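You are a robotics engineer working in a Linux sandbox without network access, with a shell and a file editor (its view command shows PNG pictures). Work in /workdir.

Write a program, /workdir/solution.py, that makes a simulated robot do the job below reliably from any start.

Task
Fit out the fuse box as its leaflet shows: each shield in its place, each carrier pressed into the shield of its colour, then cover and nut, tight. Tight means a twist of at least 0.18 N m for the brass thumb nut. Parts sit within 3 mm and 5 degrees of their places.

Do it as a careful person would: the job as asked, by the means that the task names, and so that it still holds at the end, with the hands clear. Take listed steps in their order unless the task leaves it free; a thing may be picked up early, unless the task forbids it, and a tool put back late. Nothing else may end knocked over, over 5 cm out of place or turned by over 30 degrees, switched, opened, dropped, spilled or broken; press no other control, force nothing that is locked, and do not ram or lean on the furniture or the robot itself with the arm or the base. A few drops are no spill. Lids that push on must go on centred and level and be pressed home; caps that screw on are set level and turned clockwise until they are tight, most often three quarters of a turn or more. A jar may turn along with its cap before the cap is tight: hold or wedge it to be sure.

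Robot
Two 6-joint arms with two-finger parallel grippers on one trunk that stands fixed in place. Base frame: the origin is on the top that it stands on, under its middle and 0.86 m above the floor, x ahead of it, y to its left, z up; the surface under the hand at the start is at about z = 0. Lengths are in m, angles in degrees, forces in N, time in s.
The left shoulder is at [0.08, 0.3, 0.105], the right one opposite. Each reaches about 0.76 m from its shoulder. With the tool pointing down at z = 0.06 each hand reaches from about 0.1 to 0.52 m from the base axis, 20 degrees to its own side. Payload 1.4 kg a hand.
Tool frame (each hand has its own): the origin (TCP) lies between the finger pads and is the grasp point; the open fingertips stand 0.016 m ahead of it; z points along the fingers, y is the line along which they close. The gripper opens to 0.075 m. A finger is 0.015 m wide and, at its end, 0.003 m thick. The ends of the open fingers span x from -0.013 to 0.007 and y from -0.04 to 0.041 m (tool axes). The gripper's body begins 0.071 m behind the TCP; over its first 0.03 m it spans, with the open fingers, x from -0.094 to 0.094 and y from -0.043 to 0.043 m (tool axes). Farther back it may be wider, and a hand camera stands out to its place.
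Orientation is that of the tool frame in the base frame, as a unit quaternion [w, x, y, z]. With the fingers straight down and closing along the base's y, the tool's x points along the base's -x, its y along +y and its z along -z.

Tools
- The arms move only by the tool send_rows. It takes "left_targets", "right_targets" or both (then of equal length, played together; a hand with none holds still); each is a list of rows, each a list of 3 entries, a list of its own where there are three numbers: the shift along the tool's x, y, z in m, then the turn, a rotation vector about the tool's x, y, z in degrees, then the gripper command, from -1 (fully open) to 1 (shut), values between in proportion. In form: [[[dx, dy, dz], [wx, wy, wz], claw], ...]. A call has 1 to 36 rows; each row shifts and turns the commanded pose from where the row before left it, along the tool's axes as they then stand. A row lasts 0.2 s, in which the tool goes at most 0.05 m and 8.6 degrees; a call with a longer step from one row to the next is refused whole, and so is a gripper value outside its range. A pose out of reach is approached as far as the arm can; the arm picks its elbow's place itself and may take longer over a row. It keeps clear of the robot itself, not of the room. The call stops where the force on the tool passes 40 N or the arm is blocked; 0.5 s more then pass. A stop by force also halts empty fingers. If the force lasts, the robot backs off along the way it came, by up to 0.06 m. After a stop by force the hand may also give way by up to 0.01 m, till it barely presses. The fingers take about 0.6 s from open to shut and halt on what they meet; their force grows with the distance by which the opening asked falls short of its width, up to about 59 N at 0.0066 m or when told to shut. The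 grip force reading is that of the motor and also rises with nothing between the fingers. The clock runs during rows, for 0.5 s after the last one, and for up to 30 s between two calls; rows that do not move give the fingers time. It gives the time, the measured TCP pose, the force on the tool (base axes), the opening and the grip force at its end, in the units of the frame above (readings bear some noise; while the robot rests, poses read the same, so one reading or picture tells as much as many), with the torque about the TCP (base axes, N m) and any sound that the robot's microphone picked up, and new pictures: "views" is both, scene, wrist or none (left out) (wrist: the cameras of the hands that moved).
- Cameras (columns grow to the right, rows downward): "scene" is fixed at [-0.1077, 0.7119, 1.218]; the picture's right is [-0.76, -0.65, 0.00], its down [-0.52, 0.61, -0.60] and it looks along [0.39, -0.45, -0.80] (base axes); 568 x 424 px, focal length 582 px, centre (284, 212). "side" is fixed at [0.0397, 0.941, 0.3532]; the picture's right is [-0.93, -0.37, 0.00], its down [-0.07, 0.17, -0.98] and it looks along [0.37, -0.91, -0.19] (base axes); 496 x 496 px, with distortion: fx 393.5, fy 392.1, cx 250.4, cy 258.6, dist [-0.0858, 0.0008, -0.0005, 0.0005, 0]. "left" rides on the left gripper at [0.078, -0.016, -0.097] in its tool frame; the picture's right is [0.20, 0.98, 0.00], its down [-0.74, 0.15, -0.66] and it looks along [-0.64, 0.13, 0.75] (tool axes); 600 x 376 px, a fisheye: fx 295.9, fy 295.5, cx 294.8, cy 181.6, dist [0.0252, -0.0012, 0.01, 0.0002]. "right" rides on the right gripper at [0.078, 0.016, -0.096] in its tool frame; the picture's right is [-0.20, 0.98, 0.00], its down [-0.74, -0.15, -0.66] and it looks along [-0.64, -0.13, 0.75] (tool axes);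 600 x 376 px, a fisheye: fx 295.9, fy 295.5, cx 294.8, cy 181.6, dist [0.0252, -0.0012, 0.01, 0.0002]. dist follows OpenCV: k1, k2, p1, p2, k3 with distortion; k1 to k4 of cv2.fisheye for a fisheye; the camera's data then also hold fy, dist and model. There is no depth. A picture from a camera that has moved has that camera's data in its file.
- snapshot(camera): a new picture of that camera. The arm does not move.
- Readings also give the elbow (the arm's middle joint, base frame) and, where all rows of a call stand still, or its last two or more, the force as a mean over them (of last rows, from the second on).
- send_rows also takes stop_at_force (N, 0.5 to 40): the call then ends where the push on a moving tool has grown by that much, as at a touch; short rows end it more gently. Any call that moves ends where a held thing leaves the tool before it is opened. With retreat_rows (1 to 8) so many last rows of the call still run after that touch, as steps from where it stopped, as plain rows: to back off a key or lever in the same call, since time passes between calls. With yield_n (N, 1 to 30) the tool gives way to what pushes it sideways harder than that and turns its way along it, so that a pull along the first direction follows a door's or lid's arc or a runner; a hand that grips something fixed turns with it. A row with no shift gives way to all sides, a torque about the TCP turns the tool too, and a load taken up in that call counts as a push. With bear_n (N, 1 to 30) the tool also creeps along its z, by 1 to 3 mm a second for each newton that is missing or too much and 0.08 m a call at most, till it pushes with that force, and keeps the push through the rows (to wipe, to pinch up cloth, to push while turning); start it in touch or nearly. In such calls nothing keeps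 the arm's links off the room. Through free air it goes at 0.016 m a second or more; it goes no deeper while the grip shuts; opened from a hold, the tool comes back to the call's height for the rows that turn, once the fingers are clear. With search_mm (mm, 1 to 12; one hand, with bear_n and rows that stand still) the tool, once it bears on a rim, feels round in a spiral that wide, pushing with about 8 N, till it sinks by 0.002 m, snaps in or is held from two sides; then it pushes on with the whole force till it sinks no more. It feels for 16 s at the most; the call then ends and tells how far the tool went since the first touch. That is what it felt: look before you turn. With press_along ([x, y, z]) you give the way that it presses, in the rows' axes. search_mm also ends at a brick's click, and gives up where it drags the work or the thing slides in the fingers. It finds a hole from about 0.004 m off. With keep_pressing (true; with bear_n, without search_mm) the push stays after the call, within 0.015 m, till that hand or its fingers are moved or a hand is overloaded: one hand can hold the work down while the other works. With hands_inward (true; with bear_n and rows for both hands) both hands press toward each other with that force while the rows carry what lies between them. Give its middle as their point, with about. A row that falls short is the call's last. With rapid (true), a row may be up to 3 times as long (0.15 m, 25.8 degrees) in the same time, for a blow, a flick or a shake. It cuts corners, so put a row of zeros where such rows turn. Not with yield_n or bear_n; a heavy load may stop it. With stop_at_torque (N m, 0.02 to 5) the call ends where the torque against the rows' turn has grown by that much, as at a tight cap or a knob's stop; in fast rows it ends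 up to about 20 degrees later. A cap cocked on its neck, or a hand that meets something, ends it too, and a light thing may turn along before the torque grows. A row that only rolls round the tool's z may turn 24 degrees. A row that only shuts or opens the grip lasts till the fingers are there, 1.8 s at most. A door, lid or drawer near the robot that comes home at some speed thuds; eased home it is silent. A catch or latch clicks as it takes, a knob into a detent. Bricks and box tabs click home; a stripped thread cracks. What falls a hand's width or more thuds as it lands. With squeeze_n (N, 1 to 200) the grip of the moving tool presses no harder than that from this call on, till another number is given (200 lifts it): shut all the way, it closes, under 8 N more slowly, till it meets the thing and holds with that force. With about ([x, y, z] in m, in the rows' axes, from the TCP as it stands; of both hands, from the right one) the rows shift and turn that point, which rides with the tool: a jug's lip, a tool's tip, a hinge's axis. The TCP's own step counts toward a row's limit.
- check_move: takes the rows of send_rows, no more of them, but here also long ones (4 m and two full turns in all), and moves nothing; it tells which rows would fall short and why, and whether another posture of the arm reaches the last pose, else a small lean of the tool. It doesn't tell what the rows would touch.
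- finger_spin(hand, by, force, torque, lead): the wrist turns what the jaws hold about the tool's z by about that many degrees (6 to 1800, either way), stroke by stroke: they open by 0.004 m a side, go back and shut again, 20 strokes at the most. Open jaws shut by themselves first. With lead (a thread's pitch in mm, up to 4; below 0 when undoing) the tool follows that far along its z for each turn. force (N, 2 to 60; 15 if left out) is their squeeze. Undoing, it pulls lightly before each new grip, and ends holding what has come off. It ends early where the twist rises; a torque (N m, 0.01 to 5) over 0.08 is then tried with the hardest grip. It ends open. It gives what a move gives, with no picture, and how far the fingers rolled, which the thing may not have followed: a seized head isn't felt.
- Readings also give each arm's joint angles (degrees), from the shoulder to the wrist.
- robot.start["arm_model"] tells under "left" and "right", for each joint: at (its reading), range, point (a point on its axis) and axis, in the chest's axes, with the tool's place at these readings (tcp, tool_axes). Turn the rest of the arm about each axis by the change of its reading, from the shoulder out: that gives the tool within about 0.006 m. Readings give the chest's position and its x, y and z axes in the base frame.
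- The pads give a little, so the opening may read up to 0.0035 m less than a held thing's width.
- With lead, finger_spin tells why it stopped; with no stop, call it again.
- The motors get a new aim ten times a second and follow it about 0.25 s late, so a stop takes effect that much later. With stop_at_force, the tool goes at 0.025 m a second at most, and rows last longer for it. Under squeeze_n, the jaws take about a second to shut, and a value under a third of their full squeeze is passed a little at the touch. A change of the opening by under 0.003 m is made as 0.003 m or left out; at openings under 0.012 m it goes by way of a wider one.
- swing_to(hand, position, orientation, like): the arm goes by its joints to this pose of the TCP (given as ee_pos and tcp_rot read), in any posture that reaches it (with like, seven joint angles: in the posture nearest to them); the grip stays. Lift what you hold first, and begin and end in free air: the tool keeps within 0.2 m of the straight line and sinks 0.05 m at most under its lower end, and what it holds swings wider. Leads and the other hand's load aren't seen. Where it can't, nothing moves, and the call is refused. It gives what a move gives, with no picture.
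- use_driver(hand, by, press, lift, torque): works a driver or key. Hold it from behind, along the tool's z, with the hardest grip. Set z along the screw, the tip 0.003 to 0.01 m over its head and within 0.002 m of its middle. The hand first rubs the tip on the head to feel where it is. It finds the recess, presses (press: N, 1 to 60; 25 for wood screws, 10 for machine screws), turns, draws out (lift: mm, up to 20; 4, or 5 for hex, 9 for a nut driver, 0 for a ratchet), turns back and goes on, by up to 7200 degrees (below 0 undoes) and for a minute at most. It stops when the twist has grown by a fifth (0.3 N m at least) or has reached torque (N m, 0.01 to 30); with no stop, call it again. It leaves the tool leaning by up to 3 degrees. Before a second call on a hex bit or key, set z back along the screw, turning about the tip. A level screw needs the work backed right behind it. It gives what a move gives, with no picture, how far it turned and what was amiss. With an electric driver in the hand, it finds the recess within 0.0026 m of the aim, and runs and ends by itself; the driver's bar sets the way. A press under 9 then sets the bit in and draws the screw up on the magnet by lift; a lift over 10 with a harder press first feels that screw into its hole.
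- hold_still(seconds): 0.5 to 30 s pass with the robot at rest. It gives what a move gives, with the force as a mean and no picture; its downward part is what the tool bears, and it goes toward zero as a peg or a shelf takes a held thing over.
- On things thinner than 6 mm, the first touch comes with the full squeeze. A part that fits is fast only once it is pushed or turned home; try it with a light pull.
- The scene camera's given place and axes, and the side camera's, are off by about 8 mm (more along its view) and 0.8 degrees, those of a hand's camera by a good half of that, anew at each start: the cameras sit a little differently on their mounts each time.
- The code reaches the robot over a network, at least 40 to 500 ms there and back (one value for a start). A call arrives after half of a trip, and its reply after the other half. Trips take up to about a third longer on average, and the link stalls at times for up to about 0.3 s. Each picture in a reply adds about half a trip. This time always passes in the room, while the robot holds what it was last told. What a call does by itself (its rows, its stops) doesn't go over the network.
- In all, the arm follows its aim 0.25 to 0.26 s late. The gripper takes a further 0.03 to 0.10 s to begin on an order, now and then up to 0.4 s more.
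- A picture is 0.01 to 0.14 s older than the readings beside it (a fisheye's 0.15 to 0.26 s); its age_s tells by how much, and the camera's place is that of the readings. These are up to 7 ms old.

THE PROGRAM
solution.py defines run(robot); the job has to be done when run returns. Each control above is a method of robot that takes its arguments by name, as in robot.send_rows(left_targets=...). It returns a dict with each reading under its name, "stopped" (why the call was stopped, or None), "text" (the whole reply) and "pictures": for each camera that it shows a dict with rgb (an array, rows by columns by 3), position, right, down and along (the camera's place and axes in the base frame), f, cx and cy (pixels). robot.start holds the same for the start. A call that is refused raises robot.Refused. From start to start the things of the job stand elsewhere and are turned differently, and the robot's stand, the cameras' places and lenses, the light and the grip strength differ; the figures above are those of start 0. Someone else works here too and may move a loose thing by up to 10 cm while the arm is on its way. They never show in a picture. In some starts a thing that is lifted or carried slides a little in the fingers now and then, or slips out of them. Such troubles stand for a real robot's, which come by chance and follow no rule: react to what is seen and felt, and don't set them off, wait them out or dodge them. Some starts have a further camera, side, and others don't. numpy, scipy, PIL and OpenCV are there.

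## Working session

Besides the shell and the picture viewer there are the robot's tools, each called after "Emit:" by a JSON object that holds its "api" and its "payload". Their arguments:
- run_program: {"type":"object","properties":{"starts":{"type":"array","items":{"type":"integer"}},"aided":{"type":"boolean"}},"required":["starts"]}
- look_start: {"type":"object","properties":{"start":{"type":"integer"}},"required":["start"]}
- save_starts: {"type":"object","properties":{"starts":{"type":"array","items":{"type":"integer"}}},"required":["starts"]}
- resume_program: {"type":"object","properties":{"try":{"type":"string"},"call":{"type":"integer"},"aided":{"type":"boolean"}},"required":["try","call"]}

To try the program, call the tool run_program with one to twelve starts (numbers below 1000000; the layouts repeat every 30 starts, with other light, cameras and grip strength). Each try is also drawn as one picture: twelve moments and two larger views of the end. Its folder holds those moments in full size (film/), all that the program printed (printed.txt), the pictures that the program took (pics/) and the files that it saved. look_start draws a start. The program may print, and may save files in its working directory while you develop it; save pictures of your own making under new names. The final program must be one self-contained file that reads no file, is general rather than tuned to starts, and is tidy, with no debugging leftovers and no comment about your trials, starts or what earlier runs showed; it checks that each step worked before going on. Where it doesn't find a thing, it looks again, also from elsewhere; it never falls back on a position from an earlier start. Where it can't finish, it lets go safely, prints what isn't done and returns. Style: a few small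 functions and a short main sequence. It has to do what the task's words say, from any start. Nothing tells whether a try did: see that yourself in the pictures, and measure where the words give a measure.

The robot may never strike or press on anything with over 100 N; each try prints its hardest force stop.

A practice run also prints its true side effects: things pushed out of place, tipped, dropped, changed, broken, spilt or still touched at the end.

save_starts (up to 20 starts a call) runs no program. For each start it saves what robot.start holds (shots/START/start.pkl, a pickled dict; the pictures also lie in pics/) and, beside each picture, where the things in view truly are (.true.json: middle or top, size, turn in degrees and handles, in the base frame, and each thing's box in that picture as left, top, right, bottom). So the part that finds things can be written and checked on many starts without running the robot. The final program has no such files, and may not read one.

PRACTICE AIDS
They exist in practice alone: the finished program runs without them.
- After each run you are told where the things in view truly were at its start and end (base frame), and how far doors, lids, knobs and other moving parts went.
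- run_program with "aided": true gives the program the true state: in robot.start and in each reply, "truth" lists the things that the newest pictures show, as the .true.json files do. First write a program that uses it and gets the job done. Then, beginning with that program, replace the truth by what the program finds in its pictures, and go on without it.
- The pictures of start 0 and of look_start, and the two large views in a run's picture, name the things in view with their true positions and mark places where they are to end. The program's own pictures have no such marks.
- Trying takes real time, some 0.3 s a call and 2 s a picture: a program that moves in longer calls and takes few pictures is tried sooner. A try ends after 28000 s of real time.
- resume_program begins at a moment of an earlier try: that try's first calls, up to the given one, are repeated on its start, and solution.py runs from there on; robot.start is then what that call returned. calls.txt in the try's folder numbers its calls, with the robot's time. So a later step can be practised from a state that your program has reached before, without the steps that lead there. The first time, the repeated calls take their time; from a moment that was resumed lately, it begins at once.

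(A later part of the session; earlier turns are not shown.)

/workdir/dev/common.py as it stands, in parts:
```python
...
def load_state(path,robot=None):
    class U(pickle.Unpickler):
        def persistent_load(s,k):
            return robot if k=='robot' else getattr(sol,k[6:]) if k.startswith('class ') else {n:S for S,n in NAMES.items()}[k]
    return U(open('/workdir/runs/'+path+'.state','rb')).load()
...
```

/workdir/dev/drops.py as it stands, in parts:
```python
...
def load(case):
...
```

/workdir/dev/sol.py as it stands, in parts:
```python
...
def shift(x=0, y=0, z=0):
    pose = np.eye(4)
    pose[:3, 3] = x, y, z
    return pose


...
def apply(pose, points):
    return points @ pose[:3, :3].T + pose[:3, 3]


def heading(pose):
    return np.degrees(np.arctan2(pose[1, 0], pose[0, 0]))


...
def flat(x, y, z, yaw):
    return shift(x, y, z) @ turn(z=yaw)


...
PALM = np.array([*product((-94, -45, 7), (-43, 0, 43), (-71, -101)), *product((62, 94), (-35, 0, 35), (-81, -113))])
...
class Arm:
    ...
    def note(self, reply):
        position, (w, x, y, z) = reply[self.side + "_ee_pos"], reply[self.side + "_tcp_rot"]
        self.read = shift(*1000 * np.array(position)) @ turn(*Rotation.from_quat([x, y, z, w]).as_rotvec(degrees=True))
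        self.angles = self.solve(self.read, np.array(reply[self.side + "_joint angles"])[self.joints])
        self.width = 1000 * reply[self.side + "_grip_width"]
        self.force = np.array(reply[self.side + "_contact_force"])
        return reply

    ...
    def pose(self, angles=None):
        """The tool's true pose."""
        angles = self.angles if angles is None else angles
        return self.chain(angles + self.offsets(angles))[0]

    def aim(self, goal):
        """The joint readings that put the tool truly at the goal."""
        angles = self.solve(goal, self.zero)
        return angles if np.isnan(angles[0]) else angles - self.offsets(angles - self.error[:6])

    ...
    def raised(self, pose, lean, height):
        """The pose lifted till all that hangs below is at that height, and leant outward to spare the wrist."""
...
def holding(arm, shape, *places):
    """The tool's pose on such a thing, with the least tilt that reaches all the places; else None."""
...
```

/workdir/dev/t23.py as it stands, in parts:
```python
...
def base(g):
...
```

```bash
cd /workdir/dev; cat > t57.py <<'E'
from common import *
import pickle
run,k='031_start216',268
b=load_state(run+'/shields');log=pickle.load(open(f'/workdir/runs/{run}/log.pkl','rb'))
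a=b.right;a.angles=a.zero;a.note(log[k][2]);T=a.pose();print(T)
print('base',b.base.pose[:3,3],heading(b.base.pose))
for p in [(120.9,-65.1,0),(120.9,36,0),(120.9,-30,0),(131,-78,-24),(105,-23,12)]:
    w=apply(b.base.pose,np.array(p));print(p,w,apply(inv(T),w))
F=np.array(log[k][2]['right_contact_force']);M=np.array(log[k][2]['right_moment'])*1000
r0=np.cross(F,M)/(F@F)
for t in (-40,-20,0,20): 
    r=r0+t*F/norm(F);print(r+T[:3,3],T[:3,:3].T@r)
print(apply(T,PALM)[:18])
E
python t57.py
```

```text
[[  0.5  -0.7   0.5 247.5]
 [ -0.6  -0.7  -0.4 -27.6]
 [  0.6  -0.1  -0.8  49.9]
 [  0.    0.    0.    1. ]]
base [274.  190.5  36.6] -87.02128216192759
(120.9, -65.1, 0) [215.2  66.4  37.3] [-79.1 -43.7 -43.2]
(120.9, 36, 0) [316.2  71.7  37.2] [ -29.4 -117.7    4.4]
(120.9, -30, 0) [250.3  68.2  37.3] [-61.9 -69.4 -26.7]
(131, -78, -24) [202.9  55.5  13.4] [-94.3 -25.5 -26.4]
(105, -23, 12) [256.5  84.5  49.2] [-60.6 -86.3 -39.3]
[221.1  79.8   9.4] [-101.3  -55.2  -24. ]
[214.5  77.8  28.2] [-91.8 -50.6 -41. ]
[207.9  75.8  47. ] [-82.4 -46.1 -58. ]
[201.4  73.9  65.8] [-72.9 -41.6 -75.1]
[[193.3  85.5  49.5]
 [178.6  97.3  72.8]
 [163.4  54.8  46.2]
 [148.7  66.6  69.5]
 [133.5  24.1  42.9]
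 [118.7  35.9  66.2]
 [219.   57.1  80.2]
 [204.2  69.  103.5]
 [189.1  26.4  76.9]
 [174.3  38.3 100.1]
 [159.1  -4.3  73.5]
 [144.4   7.6  96.8]
 [246.2  27.1 112.7]
 [231.5  38.9 136. ]
 [216.3  -3.6 109.4]
 [201.5   8.2 132.7]
 [186.4 -34.3 106.1]
 [171.6 -22.5 129.4]]
```

```bash
cd /workdir/runs/031_start216; ls film; for k in 268 285 302 319; do grep "^$k " calls.txt; done
```

```text
00_0s.png
01_25s.png
02_47s.png
03_98s.png
04_135s.png
05_168s.png
06_208s.png
07_263s.png
08_325s.png
09_427s.png
10_526s.png
11_629s.png
268 474.3 s send_rows
285 523.6 s send_rows
302 571.6 s send_rows
319 622.0 s send_rows
```

View /workdir/runs/031_start216/film/10_526s.png

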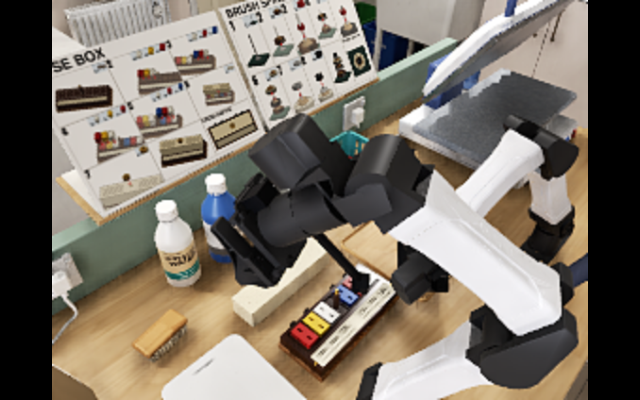

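View /workdir/start0/pics/000_side.png

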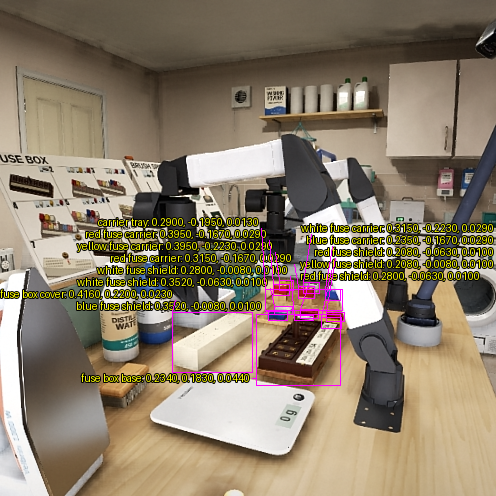

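```bash
cd /workdir/dev; cat > t57.py <<'E'
from common import *
import pickle
run='031_start216'
b=load_state(run+'/shields');log=pickle.load(open(f'/workdir/runs/{run}/log.pkl','rb'))
a=b.right
for k in (267,268,284,285,301,302,318,319):
    a.angles=a.zero;a.note(log[k][2]);T=a.pose()
    F=np.array(log[k][2]['right_contact_force']);M=np.array(log[k][2]['right_moment'])*1000
    w=apply(b.base.pose,np.array((120.9,-65.1,0)))
    r0=np.cross(F,M)/(F@F);t=(37-(r0+T[:3,3])[2])/F[2];r=r0+t*F
    print(k,T[:3,3],apply(inv(T),w),F,'at z37',r+T[:3,3],T[:3,:3].T@r)
run='031_start217'
b=load_state(run+'/shields');log=pickle.load(open(f'/workdir/runs/{run}/log.pkl','rb'))
a=b.right
for k in (244,352,493):
    a.angles=a.zero;a.note(log[k][2]);T=a.pose()
    print(k,T[:3,3],apply(inv(T),apply(b.base.pose,np.array((120.9,-65.1,0)))),log[k][2]['right_contact_force'])
E
python t57.py; ls /workdir/runs/031_start217/film /workdir/runs/031_start215/film
```

```text
267 [245.9 -27.1  52. ] [-79.4 -44.5 -40. ] [0.  0.6 2.8] at z37 [221.5  44.7  37. ] [-63.8 -33.3 -28.2]
268 [247.5 -27.6  49.9] [-79.1 -43.7 -43.2] [-7.3 -2.2 20.9] at z37 [211.4  76.9  37. ] [-87.4 -48.5 -49. ]
284 [244.4 -28.6  47.5] [-78.7 -47.  -39.8] [ 0.4  1.4 -0.5] at z37 [272.6  52.1  37. ] [-38.  -76.8  -9. ]
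285 [245.8 -29.5  45.6] [-78.6 -46.6 -43. ] [-1.8 -0.8  8.4] at z37 [208.5  67.8  37. ] [-83.3 -42.8 -46.5]
301 [247.6 -28.   50.2] [-81.  -43.8 -40.6] [-0.5  0.9  2.7] at z37 [191.4  83.2  37. ] [-104.3  -38.9  -57.4]
302 [248.4 -28.4  48.3] [-80.5 -43.3 -43.1] [-4.8 -0.1 18.1] at z37 [207.2  81.5  37. ] [-93.9 -48.4 -52.4]
318 [247.7 -28.3  52.8] [-81.  -44.2 -41.9] [-3.1  0.2  8.1] at z37 [207.8  78.9  37. ] [-92.3 -47.9 -50.2]
319 [247.1 -28.8  51.4] [-80.  -44.5 -43.6] [-8.3 -0.3 21. ] at z37 [213.8  82.2  37. ] [-89.9 -54.7 -50.5]
244 [229.  -26.1  28.8] [-75.6 -64.8 -70.4] [-0.2, -0.4, 0.9]
352 [232.2 -26.6  28.5] [-81.2 -60.7 -71.3] [0.2, -0.1, 1.1]
493 [226.5 -25.5  32. ] [-76.5 -65.1 -65.7] [-0.4, -1.4, 0.1]
/workdir/runs/031_start215/film:
00_0s.png
01_43s.png
02_126s.png
03_175s.png
04_249s.png
05_384s.png
06_526s.png
07_822s.png
08_971s.png
09_1152s.png
10_1435s.png
11_1643s.png

/workdir/runs/031_start217/film:
00_0s.png
01_25s.png
02_91s.png
03_119s.png
04_150s.png
05_209s.png
06_260s.png
07_397s.png
08_493s.png
09_627s.png
10_876s.png
11_968s.png
```

```bash
cd /workdir/runs; for d in 02[2-9]_* 031_*; do n=$(grep -c 'take ' $d/notes.txt 2>/dev/null); l=$(grep -B3 -E 'AMISS.*no longer' $d/notes.txt | grep -v DROP | grep -c AMISS); f=$(awk '/take /{k++} /DROP/{d=1} /AMISS.*no longer/{if(!d) printf "%s(take %d) ", $4" "$5" "$11, k; d=0}' $d/notes.txt); echo "$d takes=$n $f"; done 2>/dev/null | awk '$2!="takes=0" && $2!="takes="' | column -c 200
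```

```text
bash: column: command not found
```

```bash
cd /workdir/runs; for d in 02[2-9]_* 031_*; do n=$(grep -c 'take ' $d/notes.txt 2>/dev/null); f=$(awk '/take /{k++} /DROP/{d=1} /AMISS.*no longer/{if(!d) printf "%s(take %d) ", $4" "$5" "$11, k; d=0}' $d/notes.txt); echo "${d/_start/_} t=$n $f"; done 2>/dev/null | paste - - - | cut -c1-220
```

```text
022_1 t=21 	022_19 t=8 	022_3 t=14 
022_4 t=10 	023_19 t=0 	023_3 t=0 
024_120 t=13 	024_121 t=8 	024_123 t=7 
024_124 t=22 	024_125 t=22 	024_127 t=7 
024_129 t=5 	024_131 t=27 	024_133 t=7 
024_139 t=22 	024_142 t=21 cover is hand(take 20) 	024_149 t=7 
025_150 t=21 	025_151 t=25 nut is hand(take 22) nut is hand(take 23) nut is hand(take 24) nut is hand(take 25) 	025_153 t=20 
025_157 t=20 	025_159 t=23 nut is hand(take 23) 	025_161 t=23 
025_163 t=25 	025_165 t=22 	025_169 t=21 
025_172 t=22 	025_176 t=22 nut is hand(take 22) 	025_179 t=23 nut is hand(take 22) 
026_163 t=2 	027_180 t=23 cover is hand(take 22) 	027_181 t=21 
027_182 t=19 	027_183 t=22 	027_184 t=22 
027_185 t=22 	027_186 t=4 	027_187 t=22 
027_188 t=22 	027_189 t=22 	027_190 t=21 
027_191 t=23 	028_182 t=1 	029_192 t=23 red shield left(take 1) 
029_193 t=18 yellow shield left(take 2) 	029_194 t=21 	029_195 t=10 yellow carrier left(take 10) 
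029_196 t=24 blue shield left(take 4) cover is hand(take 20) 	029_197 t=21 	029_198 t=21 
029_199 t=15 red carrier right(take 15) 	029_200 t=21 	029_201 t=23 
029_202 t=27 blue shield left(take 4) red shield left(take 6) nut is hand(take 26) 	029_203 t=14 white shield left(take 3) white carrier left(take 9) red carrier left(take 14) 	031_214 t=9 
031_215 t=18 white shield left(take 3) 	031_216 t=14 red shield left(take 1) 	031_217 t=19 
031_218 t=3 yellow shield left(take 2) 		
```

```bash
cd /workdir/runs; for r in 024 025 027 029 031; do echo $r $(cat ${r}_*/notes.txt | grep -c 'left the tool') $(cat ${r}_*/notes.txt | grep -c SLID) $(cat ${r}_*/printed.txt | grep -ciE 'slip|no longer'); done; cat 02[457]_*/printed.txt | grep Trying | sed 's/red\|white\|blue\|yellow//' | sort | uniq -c | sort -rn | head -20; cd ../dev; diff <(cat src_027/*.py) <(cat src_029/*.py) | grep '^[<>]' | cut -c1-170 | head -120
```

```text
024 1 0 1
025 8 11 7
027 1 2 1
029 12 4 12
031 3 0 12
     31 Trying again: the right arm was stopped on its way.
     15 Trying again: the  shield is not where it should be.
     14 Trying again: the cover is caught on an edge.
     14 Trying again: the  carrier is caught on an edge.
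     13 Trying again: the nut is not where it should be.
     10 Trying again: the  carrier is not where it should be.
      7 Trying again: the nut is no longer in the left hand.
      6 Trying again: the thread has not taken the nut.
      6 Trying again: the nut is not tight.
      6 Trying again: the  carrier is not home.
      4 Trying again: the fingers did not close well on the  shield.
      3 Trying again: the  shield does not sit in its place.
      2 Trying again: the cover is no longer in the left hand.
      1 Trying again: the base is not where it should be.
      1 Trying again: the  shield is caught on an edge.
>         whole.clarity *= 0.98
<         fingers = fingers_shape(self.width)
<         starts = [view.sweep(fingers, shift(*depth * self.mount[:3, 2]), 27, (0,)) for depth in (-10, -5, 0, 5, 10)]
<         fits = [view.fit(fingers, start, (8, 8, 8, 0.4, 0.4, 0.4)) for start in starts]
<         self.mount = inv(max(fits, key=lambda fit: fit.score).pose) @ self.mount
>         fingers, doubt = fingers_shape(self.width), (8, 8, 8, 0.4, 0.4, 0.4)
>         starts = [view.sweep(fingers, shift(*depth * self.mount[:3, 2]), 39, (0,)) for depth in range(-28, 29, 4)]
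>         best = max((view.fit(fingers, start, doubt) for start in starts), key=lambda fit: fit.score)
>         self.mount = inv(view.fit(fingers, best.pose, doubt).pose) @ self.mount
<         if fit.score < least:
>         if fit.score >= least:
>             thing.pose = fit.pose
>         elif fit.count > 30 or doubt is not KNOWN:      # what is known and hidden stays as it was
<         thing.pose = fit.pose
>     def settle(self, arm, place, aside, height):
>         """Sets the held thing on the deck; while it rests above that height, on a rib, it is tried to either side."""
>         for attempt, side in enumerate((0, 1, -1, 0)):
>             tried = place @ shift(*np.multiply(side, aside))
>             if attempt:
>                 arm.rise(9)
>                 self.lower(arm, tried, 6)
>             self.lower(arm, tried, 0)
>             arm.press(3)
>             if self.height(arm, place) < height:
>                 break
>         self.check_sunk(arm, place, 2.8)
>         self.let_go(arm)
> 
<             release, rest = (0, CLIPPED) if thing.colour == shield.colour else (SEATED + 2, SEATED)
<             self.lower(arm, shield.pose, release)
>             if thing.colour != shield.colour:       # only the way's own colour meets its clip
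>                 self.lower(arm, shield.pose, SEATED + 2)
<             thing.pose = shield.pose @ shift(z=rest)
>             thing.pose = shield.pose @ shift(z=CLIPPED if thing.colour == shield.colour else SEATED)
>                 if self.left.load and self.left.load.shape is COVER:        # it hides what has to be measured anew
>                     self.set_down(self.left, self.left.source)
<     for attempt, aside in enumerate((0.8, 2.8, -1.2, 0.8)):         # if it rests on a rib, it is tried to either side
<         place = base.pose @ shift(x=x + aside)
<         if attempt:
<             arm.rise(9)
<             bench.lower(arm, place, 6)
<         bench.lower(arm, place, 0)
<         arm.press(3)
<         if bench.height(arm, place) < 0.7:
<             break
<     bench.check_sunk(arm, place, 2.8)
<     bench.let_go(arm)
>     bench.settle(arm, base.pose @ shift(x=x + 0.8), (2, 0), 0.7)
> def push_home(arm):
>     """Pushes straight down, slowly and firmly, and tells whether a clip was heard to snap."""
>     reply = arm.slide(*[(0, 0, -down) for down in np.arange(2, 36, 1.5)], stop_at_force=27)
>     return "snap" in str(reply.get("heard"))
> 
> 
> def press_top(bench, carrier, shield):
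>     """A carrier that jammed in the grip is free to right itself under the shut fingertips."""
>     arm = bench.left
>     above = shift(z=GRIPS[CARRIER].depth) @ level(shield.pose) @ holding(arm, CARRIER, shield.pose)
>     arm.steer(shift(z=12) @ above)
>     arm.grip(0)
>     arm.steer(shift(z=5) @ above)
>     snapped = push_home(arm)
>     note('   pressed', between(shield.pose, arm.pose() @ shift(z=TIP + CARRIER.size[2]) @ pointing_down()), arm.force, snapped)  # DEV
>     arm.rise(25)
>     arm.grip(OPEN)
>     if not snapped:
>         bench.refit(bench.look(arm), carrier, (1, 1, 4, 1, 1, 1), 10, 0.3)
>         if not is_at(carrier, shield.pose, SEATED + 3):
>             raise Amiss(f"the {carrier} is not home")
> 
> 
<     push = [(0, 0, -down) for down in np.arange(2, 36, 1.5)]
<     snapped = any("snap" in str(arm.slide(*push, stop_at_force=force).get("heard")) for force in (27, 32))
>     snapped = push_home(arm)
<         bench.refit(bench.look(arm), carrier, (1, 1, 4, 1, 1, 1), 10, 0.3)
<         if not is_at(carrier, shield.pose, SEATED + 3):
<             raise Amiss(f"the {carrier} is not home")
>         press_top(bench, carrier, shield)
<     if arm.load:                                    # the cover hides most of the base, so that is measured without it
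<         bench.set_down(arm, arm.source)
<     arm.opening = OPEN
>     arm.opening = OPEN                              # the cover will hide most of the base, so that is measured first
<     for height in (34, 28, 23, 19, 15, 12, 3):
<         bench.lower(arm, base.pose, height)
<         bench.check_sunk(arm, base.pose, height + 4)
<     arm.press(4)
<     bench.check_sunk(arm, base.pose, 2.5)
<     bench.let_go(arm)
>     place = base.pose @ shift(y=-0.4)
>     for height in (34, 28, 23, 19, 15, 12, 6):
>         bench.lower(arm, place, height)
>         bench.check_sunk(arm, place, height + 4)
>     bench.settle(arm, place, (0, -1), 2)
```

```bash
cd /workdir/dev; cat > t58.py <<'E'
from common import *
import pickle
run='031_start218'
b=load_state(run+'/survey');log=pickle.load(open(f'/workdir/runs/{run}/log.pkl','rb'))
a=b.left;a.angles=a.zero;a.note(log[73][2]);a.command=a.read
print(a.limits.T,a.angles)
for yaw in (-141,39):
  P=flat(134.7,289.3,0,yaw);g=holding(a,SHIELD,P,b.base.pose@shift(x=-60))
  print(yaw,g is not None)
  if g is None: continue
  goal=shift(z=24.5)@P@g;print(a.aim(goal))
  for lean in range(0,45,8): print(lean,a.aim(a.raised(goal,lean,100)),a.aim(a.raised(a.pose(),lean,100)))
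for run in ('031_start215','031_start217'):
  log=pickle.load(open(f'/workdir/runs/{run}/log.pkl','rb'));last=None
  for i,(n,k,r) in enumerate(log):
    for t in r.get('truth',[]):
        if t['name'].endswith('cover'):
            c=np.round(1000*np.array(t['centre'][:2]))
            if last is None or abs(c-last).max()>1: print(run,i,c,t['yaw'],'prev seen',j if last is not None else 0)
            last=c;j=i
E
python t58.py
```

```text
[[-146.5  -86.5   20.   -86.5    3.5 -116.5]
 [ 171.5  116.5  173.5   86.5  176.5  116.5]] [ 15.8  -7.1 108.2  76.4  90.  -63.9]
-141 True
[ 43.7 -53.7 150.6  80.8  90.  -97.2]
0 [ 43.7 -49.4 133.7  93.5  90.  -97.2] [ 15.8  -7.1 108.2  76.4  90.  -63.9]
8 [ 65.8 -55.5 135.6  93.2  96.7 -75.4] [ 17.1 -14.7 114.5  69.9  91.6 -62.8]
16 [104.9 -55.9 137.7  97.6 105.9 -35.7] [ 18.6 -22.5 121.   63.5  93.6 -61.6]
24 [138.2 -50.2 140.6 103.1 108.4  -0.2] [ 20.6 -30.4 127.6  57.2  96.1 -60.5]
32 [154.7 -42.9 143.6 104.2 107.5  18. ] [ 23.  -38.3 134.2  51.   99.2 -59.3]
40 [162.9 -34.8 146.5 103.  106.5  27.5] [ 26.1 -46.4 140.8  45.1 103.1 -58.3]
39 True
[ -8.6 -36.7 146.4  68.   90.   30.5]
0 [ -8.6 -36.2 130.3  83.6  90.   30.5] [ 15.8  -7.1 108.2  76.4  90.  -63.9]
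8 [-13.4 -44.2 132.   82.5  87.2  25.9] [ 17.1 -14.7 114.5  69.9  91.6 -62.8]
16 [-21.9 -51.9 133.7  81.9  82.2  18.1] [ 18.6 -22.5 121.   63.5  93.6 -61.6]
24 [-39.1 -58.  135.3  83.5  72.8   2.6] [ 20.6 -30.4 127.6  57.2  96.1 -60.5]
32 [-74.2 -57.6 136.4  93.9  58.4 -33.6] [ 23.  -38.3 134.2  51.   99.2 -59.3]
40 [-113.7  -48.7  139.4  110.6   56.7  -81.8] [ 26.1 -46.4 140.8  45.1 103.1 -58.3]
031_start215 0 [458. 150.] -87.0 prev seen 0
031_start215 321 [469. 153.] -80.0 prev seen 320
031_start215 525 [472. 154.] -79.0 prev seen 524
031_start217 0 [411. 206.] -90.0 prev seen 0
031_start217 428 [414. 206.] -88.0 prev seen 427
031_start217 461 [415. 209.] -87.0 prev seen 460
```

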